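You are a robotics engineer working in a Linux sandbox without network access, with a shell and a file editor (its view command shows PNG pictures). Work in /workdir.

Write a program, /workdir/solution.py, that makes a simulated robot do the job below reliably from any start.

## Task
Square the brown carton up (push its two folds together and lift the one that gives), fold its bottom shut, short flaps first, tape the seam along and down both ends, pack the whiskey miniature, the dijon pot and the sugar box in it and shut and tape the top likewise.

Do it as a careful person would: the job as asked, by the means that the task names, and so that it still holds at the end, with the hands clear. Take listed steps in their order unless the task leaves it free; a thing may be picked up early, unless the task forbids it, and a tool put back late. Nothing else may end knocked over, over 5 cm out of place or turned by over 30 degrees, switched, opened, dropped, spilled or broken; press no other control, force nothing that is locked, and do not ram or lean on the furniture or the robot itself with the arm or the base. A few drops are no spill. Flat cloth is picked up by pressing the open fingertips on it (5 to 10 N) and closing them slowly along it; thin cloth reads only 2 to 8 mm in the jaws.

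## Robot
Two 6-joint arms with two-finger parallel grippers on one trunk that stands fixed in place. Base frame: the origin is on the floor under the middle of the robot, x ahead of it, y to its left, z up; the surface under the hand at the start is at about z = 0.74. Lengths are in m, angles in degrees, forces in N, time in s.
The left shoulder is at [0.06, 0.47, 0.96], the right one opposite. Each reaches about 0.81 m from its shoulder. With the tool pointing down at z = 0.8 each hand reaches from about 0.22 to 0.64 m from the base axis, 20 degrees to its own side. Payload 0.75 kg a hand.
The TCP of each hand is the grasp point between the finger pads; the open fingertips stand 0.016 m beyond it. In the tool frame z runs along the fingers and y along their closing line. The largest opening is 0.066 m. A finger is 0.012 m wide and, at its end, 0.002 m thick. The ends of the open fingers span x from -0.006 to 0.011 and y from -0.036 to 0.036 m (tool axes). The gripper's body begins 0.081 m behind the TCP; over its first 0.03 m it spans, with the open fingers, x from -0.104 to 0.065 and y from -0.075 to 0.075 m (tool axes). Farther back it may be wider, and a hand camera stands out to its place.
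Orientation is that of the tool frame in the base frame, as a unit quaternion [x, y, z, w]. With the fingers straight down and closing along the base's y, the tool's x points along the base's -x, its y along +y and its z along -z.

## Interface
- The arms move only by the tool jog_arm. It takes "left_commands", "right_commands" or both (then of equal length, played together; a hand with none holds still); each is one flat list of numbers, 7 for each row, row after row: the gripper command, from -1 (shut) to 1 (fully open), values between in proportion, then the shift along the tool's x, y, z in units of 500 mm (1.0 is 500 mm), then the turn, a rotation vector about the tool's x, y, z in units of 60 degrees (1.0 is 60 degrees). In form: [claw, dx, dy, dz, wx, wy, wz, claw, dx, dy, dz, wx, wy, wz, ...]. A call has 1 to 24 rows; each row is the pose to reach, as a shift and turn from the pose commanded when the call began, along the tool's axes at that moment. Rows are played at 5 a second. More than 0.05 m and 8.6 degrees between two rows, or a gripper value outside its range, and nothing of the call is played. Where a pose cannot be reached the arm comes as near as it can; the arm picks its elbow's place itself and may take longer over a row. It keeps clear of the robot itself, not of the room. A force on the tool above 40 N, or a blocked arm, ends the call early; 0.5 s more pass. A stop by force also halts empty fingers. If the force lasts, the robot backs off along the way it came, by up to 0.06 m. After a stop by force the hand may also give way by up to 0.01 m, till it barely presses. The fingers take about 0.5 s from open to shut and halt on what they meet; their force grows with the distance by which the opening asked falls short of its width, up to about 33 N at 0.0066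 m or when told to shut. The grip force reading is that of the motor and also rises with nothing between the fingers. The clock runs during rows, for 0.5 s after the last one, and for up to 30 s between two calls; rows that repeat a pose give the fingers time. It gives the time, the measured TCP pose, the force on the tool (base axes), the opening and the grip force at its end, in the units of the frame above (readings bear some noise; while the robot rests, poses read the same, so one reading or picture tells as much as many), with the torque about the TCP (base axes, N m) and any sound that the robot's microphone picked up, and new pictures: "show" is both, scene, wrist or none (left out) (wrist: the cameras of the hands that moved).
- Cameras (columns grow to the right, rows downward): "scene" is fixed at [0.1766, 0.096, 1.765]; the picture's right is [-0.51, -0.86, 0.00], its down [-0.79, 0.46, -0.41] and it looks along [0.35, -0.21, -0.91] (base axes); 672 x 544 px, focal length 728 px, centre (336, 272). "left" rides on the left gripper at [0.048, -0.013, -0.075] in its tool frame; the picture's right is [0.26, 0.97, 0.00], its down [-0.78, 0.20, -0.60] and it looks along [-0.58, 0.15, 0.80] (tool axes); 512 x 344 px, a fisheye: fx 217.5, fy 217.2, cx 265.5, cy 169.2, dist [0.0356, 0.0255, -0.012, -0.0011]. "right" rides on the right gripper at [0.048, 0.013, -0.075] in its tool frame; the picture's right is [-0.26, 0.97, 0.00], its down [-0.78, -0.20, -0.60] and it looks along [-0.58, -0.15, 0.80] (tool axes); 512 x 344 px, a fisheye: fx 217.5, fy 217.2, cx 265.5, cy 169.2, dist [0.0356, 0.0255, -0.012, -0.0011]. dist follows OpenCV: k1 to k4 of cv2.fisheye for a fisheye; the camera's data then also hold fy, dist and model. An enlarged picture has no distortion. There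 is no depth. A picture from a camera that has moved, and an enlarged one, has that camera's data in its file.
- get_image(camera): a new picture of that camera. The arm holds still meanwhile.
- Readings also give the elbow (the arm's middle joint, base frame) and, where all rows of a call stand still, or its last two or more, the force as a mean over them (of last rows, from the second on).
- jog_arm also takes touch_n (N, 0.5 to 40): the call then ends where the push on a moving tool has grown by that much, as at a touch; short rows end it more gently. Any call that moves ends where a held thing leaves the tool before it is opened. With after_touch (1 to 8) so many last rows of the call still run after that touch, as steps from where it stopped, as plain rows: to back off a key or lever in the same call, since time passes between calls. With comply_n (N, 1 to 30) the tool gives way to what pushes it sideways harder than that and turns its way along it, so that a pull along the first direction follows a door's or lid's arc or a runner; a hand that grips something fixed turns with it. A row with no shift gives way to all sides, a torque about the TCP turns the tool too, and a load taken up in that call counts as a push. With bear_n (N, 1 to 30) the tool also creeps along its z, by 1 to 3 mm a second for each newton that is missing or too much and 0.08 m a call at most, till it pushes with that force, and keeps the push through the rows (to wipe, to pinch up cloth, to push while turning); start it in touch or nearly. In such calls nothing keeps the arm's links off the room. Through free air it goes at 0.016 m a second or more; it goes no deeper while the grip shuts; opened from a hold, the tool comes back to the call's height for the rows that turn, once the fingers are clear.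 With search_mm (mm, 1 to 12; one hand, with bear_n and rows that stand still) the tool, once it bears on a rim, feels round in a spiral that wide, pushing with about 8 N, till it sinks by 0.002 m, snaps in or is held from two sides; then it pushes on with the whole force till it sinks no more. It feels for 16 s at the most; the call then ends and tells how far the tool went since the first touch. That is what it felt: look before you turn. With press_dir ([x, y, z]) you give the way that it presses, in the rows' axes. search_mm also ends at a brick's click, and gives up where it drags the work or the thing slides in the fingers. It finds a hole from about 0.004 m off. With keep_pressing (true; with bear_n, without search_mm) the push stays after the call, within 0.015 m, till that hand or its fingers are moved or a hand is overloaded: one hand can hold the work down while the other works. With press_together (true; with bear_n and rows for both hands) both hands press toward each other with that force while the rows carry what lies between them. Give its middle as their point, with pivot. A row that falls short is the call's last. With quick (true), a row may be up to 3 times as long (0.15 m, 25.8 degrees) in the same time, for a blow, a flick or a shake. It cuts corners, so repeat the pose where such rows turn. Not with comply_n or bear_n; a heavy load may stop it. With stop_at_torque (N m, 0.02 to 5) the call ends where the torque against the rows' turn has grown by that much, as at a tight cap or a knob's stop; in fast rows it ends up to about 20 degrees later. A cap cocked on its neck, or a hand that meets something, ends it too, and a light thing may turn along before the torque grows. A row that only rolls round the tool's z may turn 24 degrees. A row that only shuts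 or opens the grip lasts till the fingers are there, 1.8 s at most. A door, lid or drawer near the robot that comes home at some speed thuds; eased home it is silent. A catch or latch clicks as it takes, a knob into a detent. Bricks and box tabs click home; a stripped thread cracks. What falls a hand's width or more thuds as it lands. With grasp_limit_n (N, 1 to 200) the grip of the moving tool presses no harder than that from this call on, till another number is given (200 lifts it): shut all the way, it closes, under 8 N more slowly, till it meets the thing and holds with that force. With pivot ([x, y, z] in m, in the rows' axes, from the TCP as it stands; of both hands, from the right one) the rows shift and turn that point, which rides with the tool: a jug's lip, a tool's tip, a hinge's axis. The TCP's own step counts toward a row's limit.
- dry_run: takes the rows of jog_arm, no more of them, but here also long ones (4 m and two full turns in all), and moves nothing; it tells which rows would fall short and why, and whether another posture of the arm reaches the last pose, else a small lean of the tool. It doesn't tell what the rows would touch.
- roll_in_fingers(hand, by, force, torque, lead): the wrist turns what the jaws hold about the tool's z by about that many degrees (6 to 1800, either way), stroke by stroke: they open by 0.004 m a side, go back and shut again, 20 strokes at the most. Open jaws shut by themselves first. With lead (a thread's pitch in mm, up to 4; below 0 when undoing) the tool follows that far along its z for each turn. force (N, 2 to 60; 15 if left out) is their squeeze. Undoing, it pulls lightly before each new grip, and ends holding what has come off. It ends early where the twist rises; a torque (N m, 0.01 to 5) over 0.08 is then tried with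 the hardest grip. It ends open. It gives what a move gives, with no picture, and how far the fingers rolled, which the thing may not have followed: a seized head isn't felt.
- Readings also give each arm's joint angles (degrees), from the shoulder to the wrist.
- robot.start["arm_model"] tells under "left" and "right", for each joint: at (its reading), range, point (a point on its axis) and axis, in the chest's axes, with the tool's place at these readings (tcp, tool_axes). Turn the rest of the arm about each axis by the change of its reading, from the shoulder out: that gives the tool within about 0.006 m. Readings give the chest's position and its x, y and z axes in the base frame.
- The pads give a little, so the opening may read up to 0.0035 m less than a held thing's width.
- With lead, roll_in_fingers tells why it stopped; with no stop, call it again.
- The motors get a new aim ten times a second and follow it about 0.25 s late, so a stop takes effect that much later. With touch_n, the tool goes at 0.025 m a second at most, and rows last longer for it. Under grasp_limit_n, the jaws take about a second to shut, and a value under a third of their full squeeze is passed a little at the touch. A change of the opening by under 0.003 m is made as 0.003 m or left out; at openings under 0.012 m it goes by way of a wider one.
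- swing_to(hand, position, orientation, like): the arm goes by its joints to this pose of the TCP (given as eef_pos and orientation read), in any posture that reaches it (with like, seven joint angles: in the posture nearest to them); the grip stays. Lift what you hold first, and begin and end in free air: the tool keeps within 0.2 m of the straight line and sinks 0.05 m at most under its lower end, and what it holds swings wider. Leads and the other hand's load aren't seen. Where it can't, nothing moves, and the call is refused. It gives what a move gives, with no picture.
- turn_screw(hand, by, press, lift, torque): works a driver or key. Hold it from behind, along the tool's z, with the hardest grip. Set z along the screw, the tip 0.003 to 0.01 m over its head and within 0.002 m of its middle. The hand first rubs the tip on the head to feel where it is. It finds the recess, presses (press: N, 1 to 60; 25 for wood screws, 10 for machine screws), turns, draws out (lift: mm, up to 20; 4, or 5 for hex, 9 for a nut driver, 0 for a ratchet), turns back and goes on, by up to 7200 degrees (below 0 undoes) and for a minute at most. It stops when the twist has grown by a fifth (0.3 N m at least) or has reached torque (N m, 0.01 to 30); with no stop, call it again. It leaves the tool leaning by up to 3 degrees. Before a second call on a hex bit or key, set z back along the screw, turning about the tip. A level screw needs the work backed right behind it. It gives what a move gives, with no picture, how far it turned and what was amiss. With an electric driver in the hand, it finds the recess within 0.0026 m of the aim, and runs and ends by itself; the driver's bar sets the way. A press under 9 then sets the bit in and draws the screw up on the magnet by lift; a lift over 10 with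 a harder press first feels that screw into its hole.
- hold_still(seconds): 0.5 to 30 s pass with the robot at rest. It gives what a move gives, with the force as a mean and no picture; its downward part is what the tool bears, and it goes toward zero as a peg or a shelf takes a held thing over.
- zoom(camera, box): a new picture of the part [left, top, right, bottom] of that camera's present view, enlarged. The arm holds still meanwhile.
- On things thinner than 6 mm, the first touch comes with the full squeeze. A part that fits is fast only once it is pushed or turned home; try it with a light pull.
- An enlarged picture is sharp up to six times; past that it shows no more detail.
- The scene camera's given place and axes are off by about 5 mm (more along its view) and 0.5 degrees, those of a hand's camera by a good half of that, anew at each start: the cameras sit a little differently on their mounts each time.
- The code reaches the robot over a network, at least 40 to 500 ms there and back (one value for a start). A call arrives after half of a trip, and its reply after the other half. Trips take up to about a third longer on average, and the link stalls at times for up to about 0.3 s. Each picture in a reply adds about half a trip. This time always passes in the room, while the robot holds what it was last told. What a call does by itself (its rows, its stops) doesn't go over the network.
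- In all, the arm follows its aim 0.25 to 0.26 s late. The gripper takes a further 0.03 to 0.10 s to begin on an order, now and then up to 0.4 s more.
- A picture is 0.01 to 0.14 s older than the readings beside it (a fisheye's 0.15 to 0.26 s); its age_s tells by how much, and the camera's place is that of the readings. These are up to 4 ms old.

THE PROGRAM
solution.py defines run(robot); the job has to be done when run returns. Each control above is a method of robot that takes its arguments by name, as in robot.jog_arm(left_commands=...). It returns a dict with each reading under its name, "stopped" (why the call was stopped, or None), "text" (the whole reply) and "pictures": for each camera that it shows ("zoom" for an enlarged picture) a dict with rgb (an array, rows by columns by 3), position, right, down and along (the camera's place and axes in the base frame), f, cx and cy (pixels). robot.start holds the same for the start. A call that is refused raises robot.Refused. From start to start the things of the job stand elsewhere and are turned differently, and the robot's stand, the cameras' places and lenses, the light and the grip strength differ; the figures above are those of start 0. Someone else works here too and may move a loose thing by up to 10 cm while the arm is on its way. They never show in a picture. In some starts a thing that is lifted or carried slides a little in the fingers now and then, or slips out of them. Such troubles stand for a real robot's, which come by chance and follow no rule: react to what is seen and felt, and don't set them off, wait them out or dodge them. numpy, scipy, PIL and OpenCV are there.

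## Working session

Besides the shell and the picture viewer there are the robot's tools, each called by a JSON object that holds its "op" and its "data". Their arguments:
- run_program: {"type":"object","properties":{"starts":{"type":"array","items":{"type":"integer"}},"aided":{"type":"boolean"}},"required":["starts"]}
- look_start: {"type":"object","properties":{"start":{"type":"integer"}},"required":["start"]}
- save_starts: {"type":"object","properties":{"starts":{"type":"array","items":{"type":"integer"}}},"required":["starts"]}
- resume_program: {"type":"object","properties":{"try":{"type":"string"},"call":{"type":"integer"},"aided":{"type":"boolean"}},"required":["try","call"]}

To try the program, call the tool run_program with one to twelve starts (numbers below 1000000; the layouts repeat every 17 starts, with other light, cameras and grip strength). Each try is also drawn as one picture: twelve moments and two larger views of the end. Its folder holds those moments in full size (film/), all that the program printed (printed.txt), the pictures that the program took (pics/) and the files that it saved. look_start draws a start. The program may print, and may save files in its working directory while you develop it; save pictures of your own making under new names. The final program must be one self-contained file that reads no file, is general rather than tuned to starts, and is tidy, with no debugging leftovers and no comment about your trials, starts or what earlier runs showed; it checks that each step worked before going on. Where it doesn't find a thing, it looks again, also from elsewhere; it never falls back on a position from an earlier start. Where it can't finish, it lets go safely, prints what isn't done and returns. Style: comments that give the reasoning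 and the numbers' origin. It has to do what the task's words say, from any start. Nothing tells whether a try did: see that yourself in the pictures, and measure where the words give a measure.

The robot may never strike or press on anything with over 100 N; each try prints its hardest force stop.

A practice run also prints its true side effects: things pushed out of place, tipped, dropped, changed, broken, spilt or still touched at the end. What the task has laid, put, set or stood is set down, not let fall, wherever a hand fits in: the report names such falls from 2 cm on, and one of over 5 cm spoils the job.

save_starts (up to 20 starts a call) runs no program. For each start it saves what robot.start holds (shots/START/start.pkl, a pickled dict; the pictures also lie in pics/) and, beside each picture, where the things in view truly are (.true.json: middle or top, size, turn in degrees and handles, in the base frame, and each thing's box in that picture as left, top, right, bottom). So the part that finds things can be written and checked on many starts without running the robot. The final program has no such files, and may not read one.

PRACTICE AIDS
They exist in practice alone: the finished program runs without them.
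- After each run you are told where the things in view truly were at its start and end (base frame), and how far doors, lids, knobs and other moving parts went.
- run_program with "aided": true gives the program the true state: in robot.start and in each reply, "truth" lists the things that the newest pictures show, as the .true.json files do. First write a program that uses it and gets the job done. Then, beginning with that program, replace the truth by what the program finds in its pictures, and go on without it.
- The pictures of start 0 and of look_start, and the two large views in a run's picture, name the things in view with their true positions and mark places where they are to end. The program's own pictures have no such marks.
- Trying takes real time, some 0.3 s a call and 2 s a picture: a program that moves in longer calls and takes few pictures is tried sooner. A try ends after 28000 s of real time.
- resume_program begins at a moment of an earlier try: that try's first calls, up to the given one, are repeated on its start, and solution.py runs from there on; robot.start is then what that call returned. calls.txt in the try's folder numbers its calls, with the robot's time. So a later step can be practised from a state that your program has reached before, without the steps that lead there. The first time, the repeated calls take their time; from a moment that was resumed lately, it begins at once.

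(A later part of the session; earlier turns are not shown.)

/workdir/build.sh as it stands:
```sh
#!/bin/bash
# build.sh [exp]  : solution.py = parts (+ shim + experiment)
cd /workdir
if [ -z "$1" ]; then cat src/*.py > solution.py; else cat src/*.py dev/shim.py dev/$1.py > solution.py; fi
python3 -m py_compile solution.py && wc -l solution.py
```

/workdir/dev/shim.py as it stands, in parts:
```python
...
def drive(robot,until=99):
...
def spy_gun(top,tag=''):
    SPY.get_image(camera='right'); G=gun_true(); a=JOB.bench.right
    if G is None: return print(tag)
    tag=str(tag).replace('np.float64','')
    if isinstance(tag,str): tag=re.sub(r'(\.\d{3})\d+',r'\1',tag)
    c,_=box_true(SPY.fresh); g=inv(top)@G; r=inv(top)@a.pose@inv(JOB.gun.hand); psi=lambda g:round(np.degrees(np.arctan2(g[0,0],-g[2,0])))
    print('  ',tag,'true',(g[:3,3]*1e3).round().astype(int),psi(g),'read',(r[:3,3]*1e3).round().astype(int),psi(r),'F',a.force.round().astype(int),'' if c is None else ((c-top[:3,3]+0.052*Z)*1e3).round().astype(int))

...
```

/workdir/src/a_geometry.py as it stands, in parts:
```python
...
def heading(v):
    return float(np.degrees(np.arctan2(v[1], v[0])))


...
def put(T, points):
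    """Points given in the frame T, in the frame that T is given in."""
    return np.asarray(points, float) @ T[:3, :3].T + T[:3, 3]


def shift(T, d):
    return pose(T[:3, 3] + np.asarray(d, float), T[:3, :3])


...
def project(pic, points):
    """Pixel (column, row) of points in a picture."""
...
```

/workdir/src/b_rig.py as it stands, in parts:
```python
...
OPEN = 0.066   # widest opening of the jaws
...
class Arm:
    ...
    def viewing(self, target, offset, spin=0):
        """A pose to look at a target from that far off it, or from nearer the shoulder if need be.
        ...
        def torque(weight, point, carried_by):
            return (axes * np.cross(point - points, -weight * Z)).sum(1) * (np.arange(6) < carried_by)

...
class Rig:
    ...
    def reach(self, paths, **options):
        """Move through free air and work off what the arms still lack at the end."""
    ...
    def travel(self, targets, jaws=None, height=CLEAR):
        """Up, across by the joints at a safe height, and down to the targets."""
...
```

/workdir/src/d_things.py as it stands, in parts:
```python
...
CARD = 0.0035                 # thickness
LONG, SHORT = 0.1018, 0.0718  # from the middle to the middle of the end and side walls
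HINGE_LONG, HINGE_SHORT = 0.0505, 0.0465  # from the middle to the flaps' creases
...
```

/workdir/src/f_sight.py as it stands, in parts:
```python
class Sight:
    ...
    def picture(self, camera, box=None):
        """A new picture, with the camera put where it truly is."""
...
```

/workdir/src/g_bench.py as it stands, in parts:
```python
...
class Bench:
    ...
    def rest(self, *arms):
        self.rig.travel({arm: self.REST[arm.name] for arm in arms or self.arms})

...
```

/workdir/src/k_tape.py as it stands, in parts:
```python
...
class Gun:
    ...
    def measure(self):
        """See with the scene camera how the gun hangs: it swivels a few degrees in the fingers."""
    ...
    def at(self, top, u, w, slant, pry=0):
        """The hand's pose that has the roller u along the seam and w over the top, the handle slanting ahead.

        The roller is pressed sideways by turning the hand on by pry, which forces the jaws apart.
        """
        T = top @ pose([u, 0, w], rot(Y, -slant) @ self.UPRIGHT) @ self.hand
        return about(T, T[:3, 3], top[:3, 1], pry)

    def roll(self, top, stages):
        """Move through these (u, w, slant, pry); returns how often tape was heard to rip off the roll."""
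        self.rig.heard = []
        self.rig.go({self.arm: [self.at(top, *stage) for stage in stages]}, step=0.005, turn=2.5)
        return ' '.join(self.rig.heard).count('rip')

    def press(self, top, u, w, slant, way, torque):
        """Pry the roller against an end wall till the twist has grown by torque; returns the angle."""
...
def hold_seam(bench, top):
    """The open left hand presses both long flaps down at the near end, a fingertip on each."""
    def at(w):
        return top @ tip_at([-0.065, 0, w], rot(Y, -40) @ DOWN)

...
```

```bash
cd /workdir && cat src/d_things.py src/g_bench.py src/z_job.py dev/shim.py dev/exp.py dev/go.py
```

```text
# ---------------------------------------------------------------------------
# The carton. Its frame lies in the middle of the four walls, x along the long
# walls, z toward the end that is being worked on.
# ---------------------------------------------------------------------------

CARD = 0.0035                 # thickness
LONG, SHORT = 0.1018, 0.0718  # from the middle to the middle of the end and side walls
HINGE_LONG, HINGE_SHORT = 0.0505, 0.0465  # from the middle to the flaps' creases
FLAP = 0.071
FOLD = 0.17                   # from the middle of the flat carton to either fold
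SIDE_OF = {'far': X, 'near': -X, 'left': Y, 'right': -Y}


def panels(skew, upper, lower):
    """Walls and flaps as (middle, hinge direction, direction away from it, half sizes, skipped edges).

    upper and lower hold the flaps' angles in the order of SIDE_OF: 0 is in line
    with the wall, 90 is shut.
    """
    across = np.array([sin(skew), cos(skew), 0])
    out = []
    for i, side in enumerate(SIDE_OF.values()):
        if i < 2:
            middle, u, half, hinge = side * LONG, across, 0.07, HINGE_SHORT
        else:
            middle, u, half, hinge = side[1] * SHORT * across, X, 0.1, HINGE_LONG
        normal = np.cross(u, Z)
        normal *= np.sign(normal @ side)
        # A crease shows as an edge only once it is well bent.
        out.append((middle, u, Z, half, hinge, (abs(lower[i]) < 25, abs(upper[i]) < 25)))
        for end, angle in ((Z, upper[i]), (-Z, lower[i])):
            v = cos(angle) * end - sin(angle) * normal
            out.append((middle + hinge * end + v * FLAP / 2, u, v, half - 0.003, FLAP / 2, (True, False)))
    return out


def flat_panels():
    """The same for the flat carton: x along its creases, y toward the left fold, z up from the board."""
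    out = []
    for y, z, half, hinge in ((0.10, 0.008, 0.07, HINGE_SHORT), (-0.07, 0.011, 0.1, HINGE_LONG),
                              (0.07, 0.002, 0.1, HINGE_LONG), (-0.10, 0.004, 0.07, HINGE_SHORT)):
        # The short walls slope from the lower layer to the upper one.
        middle, u = np.array([0, y, z]), rot(X, -2 * (half < 0.1)) @ Y
        out.append((middle, u, X, half, hinge, (True, True)))
        out += [(middle + end * (hinge + FLAP / 2), u, end, half - 0.003, FLAP / 2, (True, False)) for end in (X, -X)]
    return out


def _panel_samples():
    """Points on the rim of a unit panel: (u, v, face), the edge's direction and its outward normal."""
    rows = []
    for face in (-1, 1):
        for s in (-1, 1):
            rows += [(t, s, face, 1, 0, 0, s) for t in np.linspace(-0.92, 0.92, 14)]
            rows += [(s, t, face, 0, 1, s, 0) for t in np.linspace(-0.85, 0.85, 7)]
    return np.array(rows, float)


RIM = _panel_samples()


def carton_wire(T, plates, eye=None):
    """Points on the carton's edges, their directions and, given an eye, which it can see."""
    middle, u, v, hu, hv, skip = (np.array(column) for column in zip(*plates))
    n = np.cross(u, v)
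    axes = np.stack([u, v, n], 1)
    size = np.stack([hu, hv, np.full(len(hu), CARD / 2)], 1)
    points = middle[:, None] + (RIM[None, :, :3] * size[:, None]) @ axes
    tangents = RIM[:, 3:5] @ axes[:, :2]
    seen = None
    if eye is not None:
        eye = put(inv(T), eye)
        sight = eye - points
        face = (sight * n[:, None]).sum(2) * RIM[:, 2] > 0
        rim = (sight * (RIM[:, 5:7] @ axes[:, :2])).sum(2) > 0
        seen = (face | rim) & ~(skip[:, :1] & (RIM[:, 6] < 0)) & ~(skip[:, 1:] & (RIM[:, 6] > 0))
        for k in range(len(plates)):
            p, e = (points - middle[k]) @ axes[k].T, axes[k] @ (eye - middle[k])
            t = p[..., 2] / np.where(np.abs(p[..., 2] - e[2]) < 1e-9, 1e-9, p[..., 2] - e[2])
            hit = p + t[..., None] * (e - p)
            hidden = (t > 0) & (t < 1) & (np.abs(hit[..., 0]) < hu[k] + 0.002) & (np.abs(hit[..., 1]) < hv[k] + 0.002)
            hidden[k] = False
            seen &= ~hidden
        seen = seen.ravel()
    return put(T, points.reshape(-1, 3)), tangents.reshape(-1, 3) @ T[:3, :3].T, seen


# ---------------------------------------------------------------------------
# The other things, as upright cylinders (middle, radius, half height) and
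# blocks (middle, half sizes), with sizes taken from their pictures
# ---------------------------------------------------------------------------

TABLE, BOARD = 0.74, 0.752  # heights of their tops
BOARD_HALF = (0.185, 0.42)

# mark and grip: how far over its middle the coloured part is, and where the fingers take it
Good = namedtuple('Good', 'colour mark grip size parts')
GOODS = {
    'whiskey miniature': Good('amber', 0.005, 0.005, (0.04, 0.04, 0.08),
                              [((0, 0, -0.013), 0.0195, 0.026), ((0, 0, 0.034), 0.0095, 0.006)]),
    'dijon pot': Good('green', 0.028, 0.018, (0.052, 0.052, 0.066),
                      [((0, 0, -0.006), 0.025, 0.026), ((0, 0, 0.027), 0.0258, 0.006)]),
    'sugar box': Good('red', 0.0, 0.02, (0.056, 0.04, 0.078), [((0, 0, 0), (0.028, 0.02, 0.039))]),
}

# The tape gun as it lies: origin in the roller's middle, x from the handle toward it, z up.
HUB = np.array([-0.1045, 0.06, 0.0])
HANDLE = np.array([-0.23, 0.033, 0.0])
GUN = [(HUB, 0.054, 0.024), (HUB, 0.0375, 0.025), ((0, 0, 0), 0.011, 0.026), (HANDLE, (0.061, 0.0105, 0.015))]
GUN_HALF_WIDTH = 0.029


def solid_wire(T, parts, eye, hide):
    """Like carton_wire, for a thing made of cylinders and blocks."""
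    eye = put(inv(T), eye)
    points, tangents = [], []
    for middle, *size in parts:
        if len(size) == 2:
            radius, half = size
            a = np.arange(0, 360, 360 / int(12 + 900 * radius))
            ring = np.column_stack([cos(a), sin(a), 0 * a])
            for end in (-half, half):
                points.append(middle + radius * ring + end * Z)
                tangents.append(np.cross(Z, ring))
            # Its flanks are outlined where the line of sight grazes them.
            toward = (eye - middle) * [1, 1, 0]
            if norm(toward) > 0:
                graze = np.degrees(np.arccos(min(1.0, radius / norm(toward))))
                heights = np.outer(np.linspace(-0.9, 0.9, int(2 + 300 * half)) * half, Z)
                for turn in (graze, -graze):
                    points.append(middle + rot(Z, turn) @ unit(toward) * radius + heights)
                    tangents.append(np.tile(Z, (len(heights), 1)))
        else:
            half = np.array(size[0])
            for k in range(3):
                run = np.outer(np.linspace(-0.9, 0.9, int(2 + 300 * half[k])), np.eye(3)[k])
                for corner in ((0, 1, 1), (0, 1, -1), (0, -1, 1), (0, -1, -1)):
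                    points.append(middle + (run + np.roll(corner, k)) * half)
                    tangents.append(np.tile(np.eye(3)[k], (len(run), 1)))
    points, tangents, seen = np.vstack(points), np.vstack(tangents), None
    if hide:
        sight = (eye - points) / np.linalg.norm(eye - points, axis=1)[:, None]
        probes = points + np.geomspace(0.002, 0.09, 12)[:, None, None] * sight
        # Edges that point at the eye are too short in the picture to count.
        seen = np.abs((sight * tangents).sum(1)) < 0.93
        for middle, *size in parts:
            d = np.abs(probes - middle) + 0.0003
            if len(size) == 2:
                seen &= ~((np.hypot(d[..., 0], d[..., 1]) < size[0]) & (d[..., 2] < size[1])).any(0)
            else:
                seen &= ~(d < size[0]).all(2).any(0)
    return put(T, points), tangents @ T[:3, :3].T, seen


# ---------------------------------------------------------------------------
# The bench: what lies where, and looking after it
# ---------------------------------------------------------------------------

class Bench:
    """The robot with its picture of the board and the carton."""

    # Out of the scene camera's way. The left hand stays in front of its shoulder: a wall is beyond.
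    REST = {'left': pose([0.28, 0.45, 1.1], DOWN), 'right': pose([0.25, -0.72, 1.1], rot(Z, -30) @ DOWN)}

    def __init__(self, robot):
        self.rig = Rig(robot)
        self.left, self.right = self.arms = self.rig.arms
        self.sight = Sight(self.rig)
        self.board = None
        self.flat = True
        self.skew = 0.0
        self.upper, self.lower = dict.fromkeys(SIDE_OF, 0.0), 0.0  # the flaps' angles

    @property
    def carton(self):
        """The carton's pose; the small tilt that it has, or seems to have, is left out."""
        T = self.sight.carton
        return pose(T[:3, 3], rot(Z, heading(T[:3, 0])) @ (np.eye(3) if T[2, 2] > 0.7 else rot(X, 90)))

    def plates(self, shape=None):
        if self.flat:
            return flat_panels()
        skew, *upper = [self.skew, *self.upper.values()] if shape is None else shape
        return panels(skew, upper, [self.lower] * 4)

    def place(self, y, z):
        """The place to work at: in easy reach, on the board, and with room for the gun before the leaflet."""
        bx, by = self.board[:2, 3]
        return np.array([np.clip(0.41, bx - 0.075, bx + 0.02), min(y, by + BOARD_HALF[1] - 0.095), z])

    def station(self, height):
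        """The carton's pose for taping, worked out from the arms' geometry.

        Far out it is turned right, so that the right arm is not stretched at the far end;
        close in it is turned left, so that its forearm does not run out of roll at the near end.
        """
        x = self.place(0, 0)[0]
        y, turn = (np.interp(x, [0.367, 0.427], ends) for ends in ([-0.045, -0.07], [5, -4]))
        return pose(self.place(y, BOARD + height), rot(Z, turn))

    def is_at(self, T):
        distance, angle = apart(self.carton, T)
        return distance < 0.018 and angle < 5

    def rest(self, *arms):
        self.rig.travel({arm: self.REST[arm.name] for arm in arms or self.arms})

    def overviews(self):
        """Pictures of the whole bench: the scene camera's, then the hands' from on high."""
        self.rest()
        yield self.sight.picture('scene')
        for arm, y in ((self.right, -0.25), (self.left, -0.1), (self.right, -0.1)):
            self.rig.travel({arm: arm.viewing(np.array([0.42, y, BOARD]), 0.42 * Z + 0.08 * arm.out)})
            yield self.sight.picture(arm.name)
            self.rest(arm)

    def find_flat(self):
        """Find the board and the flat carton on it afresh."""
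        for pic in self.overviews():
            board, on_rim = find_rectangle(pic, BOARD, BOARD_HALF, 'grey', 'brown', range(-6, 7, 2))
            flat, on_edge = find_rectangle(pic, BOARD + 0.008, (HINGE_LONG + FLAP, FOLD), 'brown', 'grey',
                                           range(-45, 46, 3))
            self.sight.expect(shift(flat, -0.008 * Z), [0.015, 0.015, 0.0007], [0.2, 0.2, 2.5])
            if on_rim > 0.25 and on_edge > 0.35 and self.sight.learn(pic, self.plates):
                self.board = board
                return
        raise Trouble('the flat carton is not to be seen on the board')

    def calibrate(self):
        """Each hand looks at the flat carton in four postures; that tells the errors of its readings."""
        for _ in range(3):
            self.find_flat()
            before, pics = self.sight.carton, []
            for arm in self.arms:
                for side, back, up, spin in ((0.1, 0.05, 0.3, 0), (0.16, -0.03, 0.28, 60),
                                             (0.06, 0.12, 0.27, -45), (0.22, 0.1, 0.3, 20)):
                    view = arm.viewing(before[:3, 3], side * arm.out - back * X + up * Z, -spin * arm.out[1])
                    self.rig.travel({arm: view}, {arm: OPEN}, height=0.9)
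                    pics.append(self.sight.picture(arm.name))
                self.rest(arm)
            # A carton that was moved meanwhile would be taken for an error of the arm.
            self.find_flat()
            if apart(before, self.sight.carton)[0] > 0.012:
                continue
            for pic in pics[::2]:
                self.sight.learn_mount(pic)
            taken = [pic['camera'] for pic in pics if self.sight.learn(pic, self.plates)]
            if min(taken.count(arm.name) for arm in self.arms) >= 2:
                return self.find_flat()
        raise Trouble("the hands' cameras do not agree on where the carton is")

    @staticmethod
    def lying(skew):
        """The pose of the carton that lies on a long wall, in the frame that it had when flat."""
        return pose([0, 0.07 - SHORT * sin(skew), CARD / 2 + SHORT * cos(skew)], rot(Z, -90) @ rot(X, 90))

    def find_lying(self, F):
        """See how far the carton has come open from lying flat at F: square, part of the way, or not at all."""
        self.rest()
        pic = self.sight.picture('scene')
        self.flat, self.skew = False, 3.0
        self.expect(F @ self.lying(self.skew), 0.012)
        if self.sight.learn(pic, self.plates, [self.skew, 0, 0, 0, 0], [3, 0, 0, 0, 0], least=0.6):
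            return
        found = {skew: self.sight.search(pic, self.plates([skew, 0, 0, 0, 0]), F @ self.lying(skew))
                 for skew in range(3, 90, 12)}
        self.skew = max(found, key=lambda skew: found[skew][0])
        self.flat = self.skew > 80
        self.expect(found[self.skew][1])

    def expect(self, T, by=0.008, turn=3.0):
        """The carton has been put at about T."""
        self.sight.expect(T, [by, by, 0.0007 if self.flat else 0.002], [0.2, 0.2, turn] if self.flat else [1, 1, turn])

    def glance(self, cameras, swing=8):
        """Take in pictures from where the cameras are; returns those that show the carton as expected."""
        shape, spread = ([], []) if self.flat else ([self.skew, *self.upper.values()], [3] + [swing] * 4)
        pics = [self.sight.picture(camera) for camera in cameras]
        return [pic for pic in pics if self.sight.learn(pic, self.plates, shape, spread)]

    def inspect(self, *arms):
        """Look at the carton from both sides, and measure its place, its skew and its flaps."""
        arms = arms or self.arms
        for attempt in range(3):
            middle = self.carton[:3, 3] + 0.03 * Z
            self.rig.travel({arm: arm.viewing(middle, 0.16 * arm.out + (0.06 * attempt - 0.05) * X + 0.25 * Z)
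                             for arm in arms}, dict.fromkeys(arms, OPEN))
            self.expect(self.sight.carton, 0.008 * (1 + attempt))
            pics = self.glance([arm.name for arm in arms] + ['scene'], swing=12)
            if sum(pic['camera'] != 'scene' for pic in pics) >= (len(arms) if attempt == 0 else 1):
                return self.measure(pics)
            pic = self.sight.picture(arms[0].name)
            if attempt == 0:
                self.rest(*arms)
                pic = self.sight.picture('scene')
            self.expect(self.sight.search(pic, self.plates(), self.carton)[1])
        raise Trouble('the carton is not to be seen as it should be')

    def measure(self, pics):
        """Try each flap through its whole swing, and the skew, against the pictures."""
        views = [(pic, Edges(pic, colours(pic)['brown'])) for pic in map(self.sight.corrected, pics)]
        if not self.flat:
            shape = [self.skew, *self.upper.values()]
            for i, values in enumerate([self.skew + np.arange(-12, 13)] + [np.arange(-120, 131, 3)] * 4):
                # Where the pictures tell little, what was expected decides.
                shape[i] = max(values, key=lambda v: self.sight.agreement(
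                    views, self.sight.carton, self.plates(shape[:i] + [v] + shape[i + 1:])) - 0.05 * abs(v - shape[i]))
            self.skew, self.upper = shape[0], dict(zip(SIDE_OF, shape[1:]))
        return [pic for pic, _ in views]


class Job:
    def __init__(self, robot):
        self.bench = Bench(robot)
        self.goods = Goods(self.bench)
        self.gun = Gun(self.bench)

    def steps(self):
        bench = self.bench
        return [('finding the carton', bench.calibrate),
                ('setting the goods aside', self.goods.set_aside),
                ('squaring the carton up', lambda: square_up(bench)),
                ('standing it bottom up', lambda: stand_on_flaps(bench)),
                ("folding the bottom's short flaps", lambda: fold_bottom_ends(bench)),
                ('turning it lengthwise', lambda: turn_lengthwise(bench)),
                ("folding the bottom's long flaps", lambda: fold_sides(bench)),
                ('taking the tape gun', self.gun.take),
                ('taping the bottom', lambda: tape_seam(bench, self.gun)),
                ('putting the gun back', self.gun.put_back)]


# ===================== development shim (not part of the final file) =====================
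import pickle, os, sys, time, traceback
np.set_printoptions(precision=3, suppress=True, linewidth=170)
class Spy:
    def __init__(s, robot):
        s.r = robot; s.start = robot.start; s.Refused = robot.Refused; s.truth = {}; s.fresh = {}; s.n = 0; s.note(robot.start)
    def note(s, r):
        if 'time_s' in r: s.time = r['time_s']
        if r.get('truth'):
            s.fresh = {t['name'].replace('brown carton ', ''): t for t in r['truth']}; s.truth.update(s.fresh)
        s.last = r
    def __getattr__(s, name):
        f = getattr(s.r, name)
        def g(**kw):
            r = f(**kw); s.n += 1; s.note(r)
            if r.get('stopped') and 'as was asked' not in r['stopped'] and not ('left the tool' in r['stopped'] and not JOB.bench.left.holding and not JOB.bench.right.holding): print('  [stop]', s.n, r['stopped'][:90])
            return r
        return g
    def angles(s):
        return ' '.join(sorted(k.replace(' flap', '').replace(' bottom', 'B').replace(' top', 'T').replace(' wall', 'W') + f'={t["now"]:.0f}' for k, t in s.fresh.items() if 'now' in t))

def box_true(T):
    g=lambda k:np.array(T[k]['centre'])
    walls={'left':'left wall','right':'right wall','back':'back wall','front':'brown carton'}
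    have={k:g(v) for k,v in walls.items() if v in T}
    if 'left' in have and 'right' in have: return (have['left']+have['right'])/2, unit(have['left']-have['right'])
    if 'back' in have and 'front' in have and 'back wall' in T:
        ez=-np.array(T['back wall']['axis']); return (have['back']+have['front'])/2, np.cross(unit(have['back']-have['front']),ez)
    return None,None
SPY=None; QUIET=False
def note(tag=''):
    if not SPY.fresh: return print(' ',tag,'#',SPY.n)
    c,ex=box_true(SPY.fresh); B=JOB.bench.sight.carton
    e='' if c is None else f"true {c.round(3)} yaw {wrap(heading(ex),180):.1f} err {((B[:3,3]-c)*1e3).round(0)} {wrap(heading(B[:3,0])-heading(ex),180):.1f}"
    print(' ',tag,'#',SPY.n,e,SPY.angles())
def peek(tag='',cam='scene'):
    SPY.get_image(camera=cam); note(tag)
def hand(arm,tag=''):
    print(' ',tag,arm.name[0],'p',arm.pose[:3,3].round(3),'lag',((arm.pose-arm.goal)[:3,3]*1e3).round(0),'F',arm.force.round(0),'o',arm.opening)
_learn=Sight.learn
def learn(self,pic,*a,**k):
    r=_learn(self,pic,*a,**k); QS.append(f"{pic['camera'][0]}{self.quality:.2f}{'' if r else '!'}"); return r
Sight.learn=learn; QS=[]
_inspect=Bench.inspect
def inspect_(self,*a,**k):
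    QS.clear()
    try: return _inspect(self,*a,**k)
    finally: QUIET or note(f"inspect {' '.join(QS)} skew {self.skew:.0f} {[int(v) for v in self.upper.values()]}")
Bench.inspect=inspect_
class Pick(pickle.Pickler):
    def persistent_id(s,o):
        if isinstance(o,Spy): return ('spy','')
        if isinstance(o,type) and globals().get(o.__name__) is o and o.__module__ not in ('builtins','numpy'): return ('cls',o.__name__)
class Unpick(pickle.Unpickler):
    def persistent_load(s,p): return SPY if p[0]=='spy' else globals()[p[1]]
def drive(robot,until=99):
    global SPY,JOB
    SPY=Spy(robot); first=0; key=lambda r:f"/workdir/state/job/{r['time_s']:.1f}_{r['left_eef_pos'][0]:.4f}_{r['right_eef_pos'][1]:.4f}.pkl"
    os.makedirs('/workdir/state/job',exist_ok=True)
    if robot.start['time_s']>0:
        nums=lambda f:np.array([float(v) for v in os.path.basename(f)[:-4].split('_')])
        f=min(os.listdir('/workdir/state/job'),key=lambda f:(np.abs(nums(f)-nums(key(robot.start)))*[1,300,300]).sum())
        JOB,first,SPY.n=Unpick(open('/workdir/state/job/'+f,'rb')).load()
        if not hasattr(JOB,'gun'): JOB.gun=Gun(JOB.bench)
    else: JOB=Job(SPY)
    for i,(name,step) in list(enumerate(JOB.steps()))[first:until]:
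        t0=time.time()
        try: step()
        except Trouble as e:
            print('TROUBLE in',name,'#',SPY.n,':',e); peek(); return False
        r=JOB.bench.rig.call('hold_still',seconds=0.5); Pick(open(key(r),'wb')).dump((JOB,i+1,SPY.n))
        pickle.dump(FR,open('friction.pkl','wb'))
        print(f"D{i}#{SPY.n}",end=' ' if QUIET else '\n')
    return True
_call=Rig.call; FR=[]
def call_(self,control,**kw):
    for a in self.arms:
        if not hasattr(a,'sent'): a.sent=a.reading
    r=_call(self,control,**kw)
    if control=='jog_arm':
        for a in self.arms:
            c=kw.get(a.name+'_commands')
            if c is None: continue
            if r['stopped']: a.sent=a.reading
            else: a.sent=a.sent@pose(np.array(c[-6:-3])*.5,from_rotvec(np.array(c[-3:])*60)); a.log=True
    return r
Rig.call=call_
_go=Rig.go
def go_(self,*a,**k):
    r=_go(self,*a,**k)
    for a in self.arms:
        if getattr(a,'log',False) and not r and not k.get('touch'): FR.append((a.name,a.solve(a.sent),a.q.copy(),a.drag.copy(),0,a.force.copy(),k.get('step',0.028),SPY.n,a.goal_q-a.offset))
        a.log=False
    return r
Rig.go=go_
def gun_true():
    t=SPY.fresh.get('red tape gun')
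    if t is None: return None
    c=np.array(t['centre']); d=c-np.array(t['handles'][0]); y=JOB.bench.right.pose[:3,1]
    if y@d<0: y=-y
    n=unit(np.cross(d,y)); ex=rot(n,-np.degrees(np.arctan2(0.017,0.094)))@unit(d); R=np.column_stack([ex,np.cross(n,ex),n])
    return pose(c+R@[0.1425,-0.0515,0],R)
def spy_gun(top,tag=''):
    SPY.get_image(camera='right'); G=gun_true(); a=JOB.bench.right
    if G is None: return print(tag)
    tag=str(tag).replace('np.float64','')
    if isinstance(tag,str): tag=re.sub(r'(\.\d{3})\d+',r'\1',tag)
    c,_=box_true(SPY.fresh); g=inv(top)@G; r=inv(top)@a.pose@inv(JOB.gun.hand); psi=lambda g:round(np.degrees(np.arctan2(g[0,0],-g[2,0])))
    print('  ',tag,'true',(g[:3,3]*1e3).round().astype(int),psi(g),'read',(r[:3,3]*1e3).round().astype(int),psi(r),'F',a.force.round().astype(int),'' if c is None else ((c-top[:3,3]+0.052*Z)*1e3).round().astype(int))

def st(tag,F):
    b=JOB.bench; SPY.get_image(camera='left'); T=dict(SPY.fresh); SPY.get_image(camera='right'); T.update(SPY.fresh)
    tp=lambda a:(put(inv(F)@a.pose,FINGERTIP*Z)*1e3).round().astype(int); w=lambda k:(put(inv(F),T[k]['centre'])*1e3).round().astype(int) if k in T else None
    print(' ',str(tag).replace('np.float64',''),'F',round(b.left.force[1]),round(b.right.force[1]),[T[k]['now'] for k in ('left wall',) if k in T],end=';')
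def look_ends(bench):
    top = shift(bench.carton, (HINGE_LONG + CARD / 2) * Z); left=bench.left
    for end in (1,-1):
        target=put(top,[end*LONG,0,-0.025]); off=np.array([0.08*end,0.15,0.07])
        V=left.viewing(target,off,heading(-off))
        bench.rig.travel({left:V},{left:OPEN},top[2,3]+0.03); pic=bench.sight.picture('left'); u=project(pic,target)
        bench.sight.picture('left',[u[0]-70,u[1]-50,u[0]+70,u[1]+50])
def run(robot): drive(robot,9) and look_ends(JOB.bench)
def run(robot):
    drive(robot)
```

```bash
cd /workdir && cat src/h_goods.py src/i_erect.py src/j_flaps.py
```

```text
# ---------------------------------------------------------------------------
# The goods: the left hand sets them aside, and later packs them
# ---------------------------------------------------------------------------

class Goods:
    # In front of the left shoulder, beyond the hands that turn the carton, and far enough apart for the fingers.
    ASIDE = [(0.31, 0.46), (0.43, 0.46), (0.55, 0.46)]
    LOW = 0.87  # a hand above this height passes over the goods

    def __init__(self, bench):
        self.bench, self.rig, self.sight, self.arm = bench, bench.rig, bench.sight, bench.left
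        self.at = {}  # where each was last seen or put

    def spot(self, name, pic, near):
        """The good's pose in a picture, or None; patches of its colour are tried from the nearest on."""
        good, edges = GOODS[name], Edges(pic)
        patches = [pixel for pixel, _ in blobs(pic, good.colour, BOARD + 0.04, 0.00012)]
        patches.sort(key=lambda pixel: norm(on_plane(pic, pixel, BOARD + 0.04) - near))
        for pixel in patches[:3]:
            if norm(on_plane(pic, pixel, BOARD + 0.04) - near) < 0.4:
                T, quality = fit_good(pic, edges, good, pixel, self.bench.board)
                if quality > 0.5:
                    return T
        return None

    def find(self, name, height=LOW):
        """Look from right above where the good should be; failing that, all over the left of the bench."""
        places = [self.at[name][:3, 3]] if name in self.at else []
        places += [np.array([x, y, BOARD + 0.04]) for y in (0.1, 0.35, -0.1) for x in (0.33, 0.52)]
        for place in places:
            for _ in range(3):
                away = level(place - self.arm.shoulder)
                view = self.arm.viewing(place, (height - 0.64) * Z - 0.05 * away, heading(away))
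                self.rig.travel({self.arm: view}, {self.arm: OPEN}, height)
                T = self.spot(name, self.sight.picture('left'), place)
                if T is None:
                    break
                self.at[name] = T
                if norm((T[:3, 3] - place)[:2]) < 0.04:
                    return T
                place = T[:3, 3]
        raise Trouble(f'the {name} is not to be found')

    def clear(self, T, name, floor):
        """Can the open hand be at T: within reach, off the ground, the wall and the other goods?"""
        fingers = [[x, s * y, z] for s in (1, -1) for x, y, z in ((0, 0.046, -0.01), (0, 0.056, -0.035), (0, 0.066, -0.06))]
        points = put(T, np.vstack([HULL, fingers, [[0, 0, -0.1], [0, 0, -0.15], [0, 0, -0.2]]]))
        beside = [(np.hypot(*(points - P[:3, 3])[:, :2].T) < 0.042) & (points[:, 2] < P[2, 3] + 0.06)
                  for other, P in self.at.items() if other != name]
        return (points[:, 2].min() > floor + 0.003 and points[:, 1].max() < 0.6 and not np.any(beside)
                and self.arm.easy(T, 0.6, 7) and self.arm.solve(self.hover(T)) is not None)

    @staticmethod
    def hover(T):
        """Where the hand waits with its fingertips just over the good."""
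        return shift(T, 0.055 * Z - 0.015 * T[:3, 2])

    def grasps(self, name):
        """The ways to take a good, as (pose, width, cost). The hand tilts about its closing line only."""
        good, T = GOODS[name], self.at[name]
        R, middle = T[:3, :3], T[:3, 3]
        square, standing = good.size[0] != good.size[1], R[2, 2] > 0.8
        if square:
            # Across its narrow way the jaws have room to close on it askew, and turn it straight.
            lines = [(rot(Z, askew) @ R[:, k] * s, good.size[k], abs(askew)) for k in (0, 1) for s in (1, -1)
                     for askew in (0, 10, -10, 20, -20)[:1 + 4 * k] if abs(R[2, k]) < 0.5]
        elif standing:
            lines = [(R @ rot(Z, a) @ X, good.size[0], 0) for a in range(0, 360, 20)]
        else:
            lines = [(s * level(np.cross(R[:, 2], Z)), good.size[0], 0) for s in (1, -1)]
        up = R[:, 2] if standing else Z
        point = middle + good.grip * up if standing else middle + 0.004 * Z
        floor = middle[2] - np.abs(R[2]) @ good.size / 2
        tilts = [s * tilt for tilt in (0, 10, 20, 30, 40, 50, 55, 60, 70) for s in (1, -1)][1:]
        found = [(pose(point, aim(-up, line) @ rot(Y, tilt)), width, 1200 * width + 3 * askew)
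                 for line, width, askew in lines for tilt in tilts]
        # A nearly straight arm is the last resort.
        return [(G, width, cost + 4000 * max(0, norm(self.arm.wrist(G)) - 0.565))
                for G, width, cost in found if self.clear(G, name, max(floor, TABLE))]

    def carry(self, name, G, width, Q, height):
        """Take a good at G and set it down at Q. False if it has moved or slipped and has to be found again."""
        arm, rig, T = self.arm, self.rig, self.at[name]
        rig.travel({arm: self.hover(G)}, {arm: OPEN}, min(height, self.LOW))
        # A last look from close by, since someone may have moved it.
        pic = self.sight.picture('left')
        now, quality = fit_solid(pic, Edges(pic), GOODS[name].parts, T, [0.004, 0.004, 0.002, 0.5, 0.5, 0.5], tries=2)
        if quality < 0.4:
            return False
        G = shift(G, (now - T)[:3, 3] * [1, 1, 0])
        rig.reach({arm: self.hover(G)})
        if rig.feel(arm, G, 12, 0.008) > 0.008:
            rig.go({arm: self.hover(G)})
            return False
        rig.grip({arm: SHUT})
        held = lambda: width - 0.008 < arm.opening < width + 0.005
        if not held():
            rig.grip({arm: OPEN})
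            rig.go({arm: self.hover(G)})
            return False
        arm.holding = name
        try:
            rig.travel({arm: shift(Q, 0.025 * Z)}, height=height)
            if not held():
                raise Slipped(name)
            rig.feel(arm, shift(Q, -0.015 * Z), 5, 0.022)
        except Slipped:
            self.at[name] = pose([*arm.pose[:2, 3], BOARD + 0.04])
            return False
        finally:
            if not held():
                arm.holding = None
        arm.holding = None
        rig.grip({arm: min(OPEN, arm.opening + 0.014)})
        self.at[name] = arm.pose @ inv(G) @ now
        rig.go({arm: arm.above(arm.goal, height)}, step=0.015)
        return True

    def set_aside(self):
        """Stand the goods in a row on the left, the nearest first: the carton needs the room."""
        self.bench.rest()
        pic = self.sight.picture('scene')
        for name in GOODS:
            T = self.spot(name, pic, put(self.bench.board, [0, 0.35, 0.04]))
            self.at[name] = self.find(name) if T is None else T
        order = sorted(GOODS, key=lambda name: norm(self.at[name][:3, 3] - self.arm.shoulder))
        for name, place in zip(order, self.ASIDE):
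            self.stand(name, place)

    def stand(self, name, place, height=LOW):
        """Bring a good to a place on the table, upright."""
        good = GOODS[name]
        for _ in range(6):
            T = self.find(name, height)
            standing = T[2, 2] > 0.8
            if standing and norm(T[:2, 3] - place) < 0.03:
                return
            targets = [(0, pose([*place, TABLE + good.size[2] / 2], rot(Z, a))) for a in range(0, 360, 20)]
            if not standing:
                # If it cannot be stood up from where it lies, it is first laid down the right way round.
                lying = TABLE + np.abs(T[2, :3]) @ good.size / 2
                targets += [(200 + abs(a) / 2, pose([*place, lying], rot(Z, a + 90 - heading(T[:3, 2])) @ T[:3, :3]))
                            for a in range(-60, 61, 20)]
            plans = []
            for G, width, effort in self.grasps(name):
                for cost, target in targets:
                    Q = target @ inv(T) @ G
                    tilts = np.degrees(np.arccos(np.clip([-G[2, 2], -Q[2, 2]], -1, 1)))
                    plans.append((cost + tilts.max() + tilts.sum() / 4 + effort + 0.1 * apart(G, Q)[1]
                                  + 0.1 * apart(G, self.arm.pose)[1], G, width, Q))
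            plan = next((plan for plan in sorted(plans, key=lambda p: p[0]) if self.clear(plan[3], name, TABLE)), None)
            if plan is None:
                raise Trouble(f'the hand cannot get at the {name}')
            self.carry(name, *plan[1:], height)
        raise Trouble(f'the {name} could not be stood aside')


# ---------------------------------------------------------------------------
# Squaring the carton up and turning it
# ---------------------------------------------------------------------------

LYING = 0.0735  # height of the carton's middle over the board: on a long wall,
ON_FLAPS = HINGE_LONG + FLAP  # on the ends of its open flaps,
ON_BOTTOM = 0.054  # and on its shut bottom


def slanted(arm, tilt):
    """Tool axes that point down and in from the arm's own side, closing along y."""
    return rot(X, -arm.out[1] * tilt) @ DOWN


def draw_in(bench):
    """Slide the flat carton, under a fingertip, to where both hands reach its folds."""
    rig, arm = bench.rig, bench.right
    for _ in range(5):
        bench.find_flat()
        # The right hand has to clear the gun, and the left one needs board under it.
        way = bench.place(np.clip(-0.11, *bench.board[1, 3] + [0.1, 0.19]), BOARD) - bench.carton[:3, 3]
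        if norm(way[:2]) < 0.03:
            return
        T = tip_at(put(bench.carton, [0, 0, 0.012]) + 0.03 * level(way), slanted(arm, 20))
        rig.travel({arm: shift(T, 0.02 * Z)}, {arm: SHUT}, Goods.LOW)
        # Aiming 12 mm too low presses with about 12 N. The dragging finger trails its command.
        rig.go({arm: shift(T, -0.012 * Z)}, step=0.006)
        for _ in range(3):
            rig.by({arm: (T[:3, 3] + way - arm.pose[:3, 3]) * [1, 1, 0]}, step=0.015)
        rig.by({arm: 0.05 * Z})
    raise Trouble('the flat carton does not slide to the middle')


def square_up(bench):
    """Push the folds together, lift the right one, which gives, and bend the creases past square."""
    for _ in range(5):
        if bench.flat:
            draw_in(bench)
            bench.inspect()
        F = bench.carton if bench.flat else bench.carton @ inv(bench.lying(bench.skew))
        F[2, 3] = BOARD
        open_out(bench, F, 0 if bench.flat else 90 - bench.skew)
        bench.find_lying(F)
        if not bench.flat:
            bench.inspect()
            if abs(bench.skew) <= 8:
                return
    raise Trouble('the carton does not stay square')


def open_out(bench, F, start):
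    """Open the carton that lay flat at F, from the angle start on.

    The long wall on the board stays there: the left hand stops it, and the right one swings the rest up.
    The fingers are shut, since one alone wedges itself into the fold.
    """
    rig, left, right = bench.rig, bench.left, bench.right

    def at(arm, inward, z, tilt=35):
        return F @ tip_at((FOLD - inward) * arm.out + z * Z, slanted(arm, tilt))

    def rising(angle, push):
        """The right fold, which swings up about the short wall's lower crease."""
        return at(right, push + 0.14 * (1 - cos(angle)), 0.004 + 0.14 * sin(angle), np.interp(angle, [22, 80], [35, 45]))

    def lifting(angle, push):
        """The left fold, which swings up about the other end of the long wall."""
        return at(left, push + 0.2 * (1 - cos(angle)), 0.2 * sin(angle) - 0.001, 35 + min(10, angle / 2))

    def tip(arm):
        return put(inv(F) @ arm.pose, FINGERTIP * Z)

    def buckle(heights):
        """The flat carton gives, at about 22 N, only if it is pushed at the very height of its creases."""
        rig.reach({arm: at(arm, -0.014, z + 0.001) for arm, z in heights.items()})
        aims = dict(heights)
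        for gap in (0.01, 0.0075, 0.005):
            rig.go({arm: at(arm, -gap, z) for arm, z in aims.items()}, step=0.004)
            aims = {arm: z + 0.7 * np.clip(heights[arm] - tip(arm)[2], -0.002, 0.002) for arm, z in aims.items()}
        rig.go({arm: at(arm, 0.008, z + 0.001) for arm, z in aims.items()}, step=0.004)
        z0=[round(tip(a)[2]*1e3,1) for a in (left,right)]
        # The arms are soft, and softer far out, so how far to push is felt for.
        for push in np.arange(0.012, 0.04, 0.003):
            rig.go({left: at(left, push, aims[left] + 0.002), right: at(right, push, aims[right] + 0.018)}, step=0.004)
            if max(norm(left.force), norm(right.force)) > 29:
                break
        flat = norm(tip(left) - tip(right))
        st((*z0,round(push*1e3),round(flat*1e3)),F)
        rig.go({right: rising(24, push - 0.003)}, step=0.004)
        st(round((norm(tip(left) - tip(right))-flat)*1e3,1),F); print()
        # Open by that much, it is 7 mm shorter from fold to fold; fingers that slipped off feel nothing.
        if norm(tip(left) - tip(right)) < flat - 0.004 and norm(right.force) > 6:
            return True
        rig.go({arm: [at(arm, 0.009, z + 0.003), at(arm, -0.02, z + 0.004)] for arm, z in aims.items()}, step=0.006)
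        return False

    ready = {left: lifting(0, -0.014), right: rising(start, -0.014)}
    rig.travel({arm: shift(T, 0.03 * Z) for arm, T in ready.items()}, dict.fromkeys(ready, SHUT),
               Goods.LOW + 0.15 * sin(start))
    if start:
        rig.reach({arm: shift(T, 0.002 * Z) for arm, T in ready.items()})
    # The creases lie about 2 and 6 mm over the board; the hands' own error of a millimetre or two is tried out.
    tries = np.array([(1, 6.3), (1, 4.8), (0, 7.5), (2.2, 5.5), (-1, 5.5), (2.2, 3.8), (2.2, 8.3)]) / 1000
    if start or any(buckle(dict(zip(bench.arms, heights))) for heights in tries):
        push = 0.014
        angles = [a for a in (20, 35, 50, 65, 80) if a >= min(start or 35, 80)]
        rig.go({left: lifting(0, push), right: [rising(a, push) for a in angles]}, step=0.008)
        st('80',F)
        # The creases spring back by 45 degrees, so the carton is folded on by that much the other way.
        angles = (10, 25, 35, 42, 44)
        rig.go({left: [lifting(a, push) for a in angles], right: [rising(min(88, 80 + a / 3), push) for a in angles]},
               step=0.008)
        st('135',F)
        rig.go({left: [lifting(a, push) for a in (40, 30, 20, 10)]}, step=0.008)
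        rig.go({left: lifting(2, push - 0.005), right: rising(84, push - 0.01)}, step=0.008)
    rig.by({arm: 0.04 * arm.out + 0.02 * Z for arm in bench.arms}, step=0.008)


def clamping(bench, middle, roll, lift, gap, yaw=0.0):
    """Both hands with their fingertips toward each other, gap off the middle, the wrists lifted a little."""
    poses = {}
    for arm in bench.arms:
        R = rot(X, arm.out[1] * lift) @ rot(Y, roll) @ aim(-arm.out, arm.out[1] * X)
        poses[arm] = pose(middle, rot(Z, yaw)) @ tip_at(gap * arm.out, R)
    return poses


def turn_between(bench, start, yaw, half, squeeze, rolls, high, end):
    """Carry the carton from start to end between two walls' middles, and roll it on the way.

    Two fingertips on one side and one on the other keep it from spinning. At
    the board the wrists are lifted by 12 degrees, for the cameras to clear it.
    """
    rig, gap = bench.rig, half - squeeze
    first, last = rolls[0], rolls[-1]
    rig.travel(clamping(bench, start + 0.06 * Z, first, 25, half + 0.06, yaw), {bench.left: OPEN, bench.right: SHUT})
    rig.reach(clamping(bench, start, first, 12, half + 0.02, yaw))
    rig.go(clamping(bench, start, first, 12, gap, yaw), step=0.004)
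    up = np.array([*end[:2], high])
    way = [clamping(bench, start + 0.03 * Z, first, 10, gap, yaw)] + [clamping(bench, up, r, 0, gap) for r in rolls]
    lift = 12 if end[2] < 0.85 else 0
    way.append(clamping(bench, end + 0.012 * Z, last, lift, gap))
    rig.go({arm: [poses[arm] for poses in way] for arm in bench.arms}, step=0.012)
    rig.go(clamping(bench, end - 0.002 * Z, last, lift, gap), step=0.004)
    rig.go(clamping(bench, end, last, lift, half + 0.045), step=0.008)


def stand_on_flaps(bench):
    """Stand the carton on its top flaps, bottom up."""
    B, end = bench.carton, bench.place(-0.04, BOARD + ON_FLAPS)
    turn_between(bench, B[:3, 3], heading(B[:3, 0]) + 90, LONG + CARD / 2, 0.008, (0, 30, 60, 90), end[2] + 0.05, end)
    bench.expect(pose(end, rot(Z, -90)))
    bench.inspect()


# ---------------------------------------------------------------------------
# Folding the flaps. A crease springs back by about 11 degrees and 0.4 of the
# rest, and it is stiff against the carton's weight: each push needs a second
# hand against it.
# ---------------------------------------------------------------------------

FLAT_ENOUGH = 80  # a short flap that stands higher jams the long ones


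def crease(bench, side):
    """The middle of an upper flap's crease, and the direction out of its wall."""
    B = bench.carton
    out = B[:3, :3] @ SIDE_OF[side]
    half, high = (LONG, HINGE_SHORT) if side in ('far', 'near') else (SHORT, HINGE_LONG)
    return B[:3, 3] + half * out + high * Z, out


def sweep(start, end):
    """A fingertip's way, as (outward, up) from the crease, from behind a flap at one angle to another."""
    angles = np.linspace(max(start - 30, -88), end, 10)
    radii = np.interp(angles, [-88, -30], [0.09, 0.053])
    return np.column_stack([-radii * sin(angles), radii * cos(angles)])


def straddling(bench, arm, side, place, width, tilt, lean=0):
    """The open hand across a crease, its inner fingertip at place.

    tilt brings the wrist outward; lean brings it along the crease, toward the shoulder.
    """
    point, out = crease(bench, side)
    along = np.cross(Z, out) * np.sign(np.cross(Z, out) @ (arm.shoulder - point))
    tilted = rot(np.cross(Z, out), tilt)
    R = tilted @ rot(np.cross(Z, along), lean) @ aim(-Z, np.cross(along, Z))
    return tip_at(point + place[0] * out + place[1] * Z + tilted @ out * width / 2, R)


def pushing(bench, arm, place, along=0.0):
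    """Shut fingers at place by the long flap on the arm's side; they steepen as it comes down."""
    point, out = crease(bench, arm.name)
    tilt = np.interp(np.degrees(np.arctan2(-place[0], place[1])), [0, 45, 90], [62, 52, 42])
    R = bench.carton[:3, :3]
    return tip_at(point + place[0] * out + place[1] * Z + along * R[:, 0], R @ slanted(arm, tilt))


def follow(bench, paths, jaws):
    """Go to where the paths begin, and slowly along them."""
    bench.rig.travel({arm: path[0] for arm, path in paths.items()}, jaws, bench.carton[2, 3] + 0.14)
    bench.rig.go(paths, step=0.008)


def pinch(bench, sides, gap, tilt, lean=0):
    """Squeeze folded short flaps against the inside of their walls, so that they stay level.

    Fingertips 21 mm under the crease and 15 mm apart bend a flap to about 152 degrees.
    """
    def at(arm, width, up=-0.021):
        outer = np.interp(width, [gap, OPEN], [0.003, 0.009])
        return straddling(bench, arm, sides[arm], (outer - width * cos(tilt), up + width * sin(tilt) / 2),
                          width, tilt, lean)

    rig = bench.rig
    rig.bear({arm: at(arm, OPEN) for arm in sides}, 0.02)
    extra = {arm: (arm.goal - at(arm, OPEN))[2, 3] * Z for arm in sides}
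    widths = np.linspace(OPEN, gap, 11)
    rig.go({arm: [shift(at(arm, w), extra[arm]) for w in widths] for arm in sides}, dict.fromkeys(sides, widths), rest=3)
    widths = np.linspace(gap, 0.05, 5)
    rig.go({arm: [at(arm, w) for w in widths] for arm in sides}, dict.fromkeys(sides, widths), rest=1)
    rig.go({arm: at(arm, 0.05, 0.045) for arm in sides}, step=0.012)
    bench.upper.update(dict.fromkeys(sides.values(), 88.0))


def fold_bottom_ends(bench):
    """Fold both short flaps of the bottom; the carton stands with one toward each hand."""
    sides = {bench.right: 'far', bench.left: 'near'}
    for gap in (0.015, 0.014, 0.0125):
        follow(bench, {arm: [straddling(bench, arm, side, p, OPEN, 12) for p in sweep(bench.upper[side], 85)]
                       for arm, side in sides.items()}, dict.fromkeys(sides, OPEN))
        pinch(bench, sides, gap, 12)
        bench.inspect()
        sides = {arm: side for arm, side in sides.items() if bench.upper[side] < FLAT_ENOUGH}
        if not sides:
            return
    raise Trouble('a short flap does not stay down')


def take_by_flap(bench, arm, end):
    """Grip the upright long flap that is to end on the arm's side, and slide the carton to the pose end."""
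    rig, B = bench.rig, bench.carton
    point, out = crease(bench, arm.name)
    G = inv(B) @ pose(point + 0.045 * Z, B[:3, :3] @ DOWN)
    rig.travel({arm: shift(B @ G, 0.055 * Z)}, {arm: 0.05}, B[2, 3] + 0.135)
    rig.reach({arm: B @ G})
    rig.grip({arm: SHUT})
    rig.go({arm: [shift(blend(B, end, t) @ G, 0.002 * Z) for t in np.linspace(0, 1, 7)]}, step=0.012)
    rig.reach({arm: end @ G})
    bench.expect(end)


def turn_lengthwise(bench):
    """The gun rolls toward the robot, so the seam has to point at it."""
    for _ in range(3):
        end = bench.station(ON_FLAPS)
        take_by_flap(bench, bench.right, end)
        bench.rig.grip({bench.right: 0.04})
        bench.inspect()
        if bench.is_at(end):
            return
    raise Trouble('the carton does not turn')


def fold_sides(bench):
    """Fold both long flaps at once. They spring back to about 50 degrees, which locks the short ones."""
    for _ in range(3):
        paths = {arm: [pushing(bench, arm, p) for p in sweep(bench.upper[arm.name], 98)] for arm in bench.arms}
        follow(bench, paths, dict.fromkeys(paths, SHUT))
        bench.rig.go({arm: [pushing(bench, arm, p) for p in sweep(50, 85)[::-1]] for arm in paths}, step=0.015)
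        bench.upper.update(far=88.0, near=88.0, left=48.0, right=48.0)
        bench.inspect()
        if min(bench.upper['left'], bench.upper['right']) > 35:
            return
    raise Trouble('the long flaps do not fold')
```

```bash
cd /workdir && cat > dev/exp.py <<'EOF'
def look_ends(bench):
    top = shift(bench.carton, (HINGE_LONG + CARD / 2) * Z); left=bench.left
    for end in (1,-1):
        target=put(top,[end*LONG,0,-0.025]); off=np.array([0.08*end,0.15,0.07])
        V=left.viewing(target,off,heading(-off))
        bench.rig.travel({left:V},{left:OPEN},top[2,3]+0.03); pic=bench.sight.picture('left'); u=project(pic,target)
        bench.sight.picture('left',[u[0]-70,u[1]-50,u[0]+70,u[1]+50])
    V=left.viewing(top[:3,3],np.array([0,0.06,0.2]),-90)
    bench.rig.travel({left:V},{left:OPEN},top[2,3]+0.03); pic=bench.sight.picture('left'); u=project(pic,top[:3,3])
    bench.sight.picture('left',[u[0]-140,max(0,u[1]-100),u[0]+140,u[1]+100])
def tape_seam(bench, gun):
    rig, end = bench.rig, LONG + CARD / 2 + gun.ROLLER
    top = shift(bench.carton, (HINGE_LONG + CARD / 2) * Z)
    bench.rest(bench.left)
    over = gun.at(top, end + 0.02, 0.04, 12)
    rig.reach({gun.arm: [shift(gun.arm.goal, max(0, (over - gun.arm.goal)[2, 3]) * Z), shift(over, -0.12 * Y), over]})
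    gun.measure()
    spy_gun(top, ('after',rig.right.opening))
    hold_seam(bench, top)
    rig.reach({gun.arm: gun.at(top, end + 0.02, -0.056, 10)}, step=0.012)
    def R(*stages):
        n=gun.roll(top,stages); spy_gun(top,(stages[-1],n,rig.right.torque[1],rig.right.opening))
    gun.roll(top, [(end + 0.02, -0.056, 10)])
    pry = gun.press(top, end - 0.008, -0.054, 8, 1, 1.1)
    R((end - 0.008, -0.004, 8, pry))
    R((end - 0.008, 0.008, 8, pry))
    R((end - 0.008, 0.016, 8, pry))
    R((end - 0.02, 0.016, 8, pry))
    R((end - 0.035, 0.016, 8, pry))
    R((end - 0.035, -0.005, 8, pry))
    R((end - 0.035, -0.005, 8, 10))
    R((end - 0.035, -0.005, 8, 0))
    R((end - 0.02, -0.005, 8, -4))
    R((end - 0.06, -0.005, 10, 8))
    R((0.025, -0.005, 10, 10))
def run(robot): drive(robot,9)
EOF
./build.sh exp; ls runs 2>/dev/null | tail -3; ls -d tries/* 2>/dev/null | tail -3; cat last.sh
```

```text
1963 solution.py
085_start19
086_start19
087_start19
#!/bin/bash
ls -d /workdir/runs/* | sort -V | tail -${1:-1}
```

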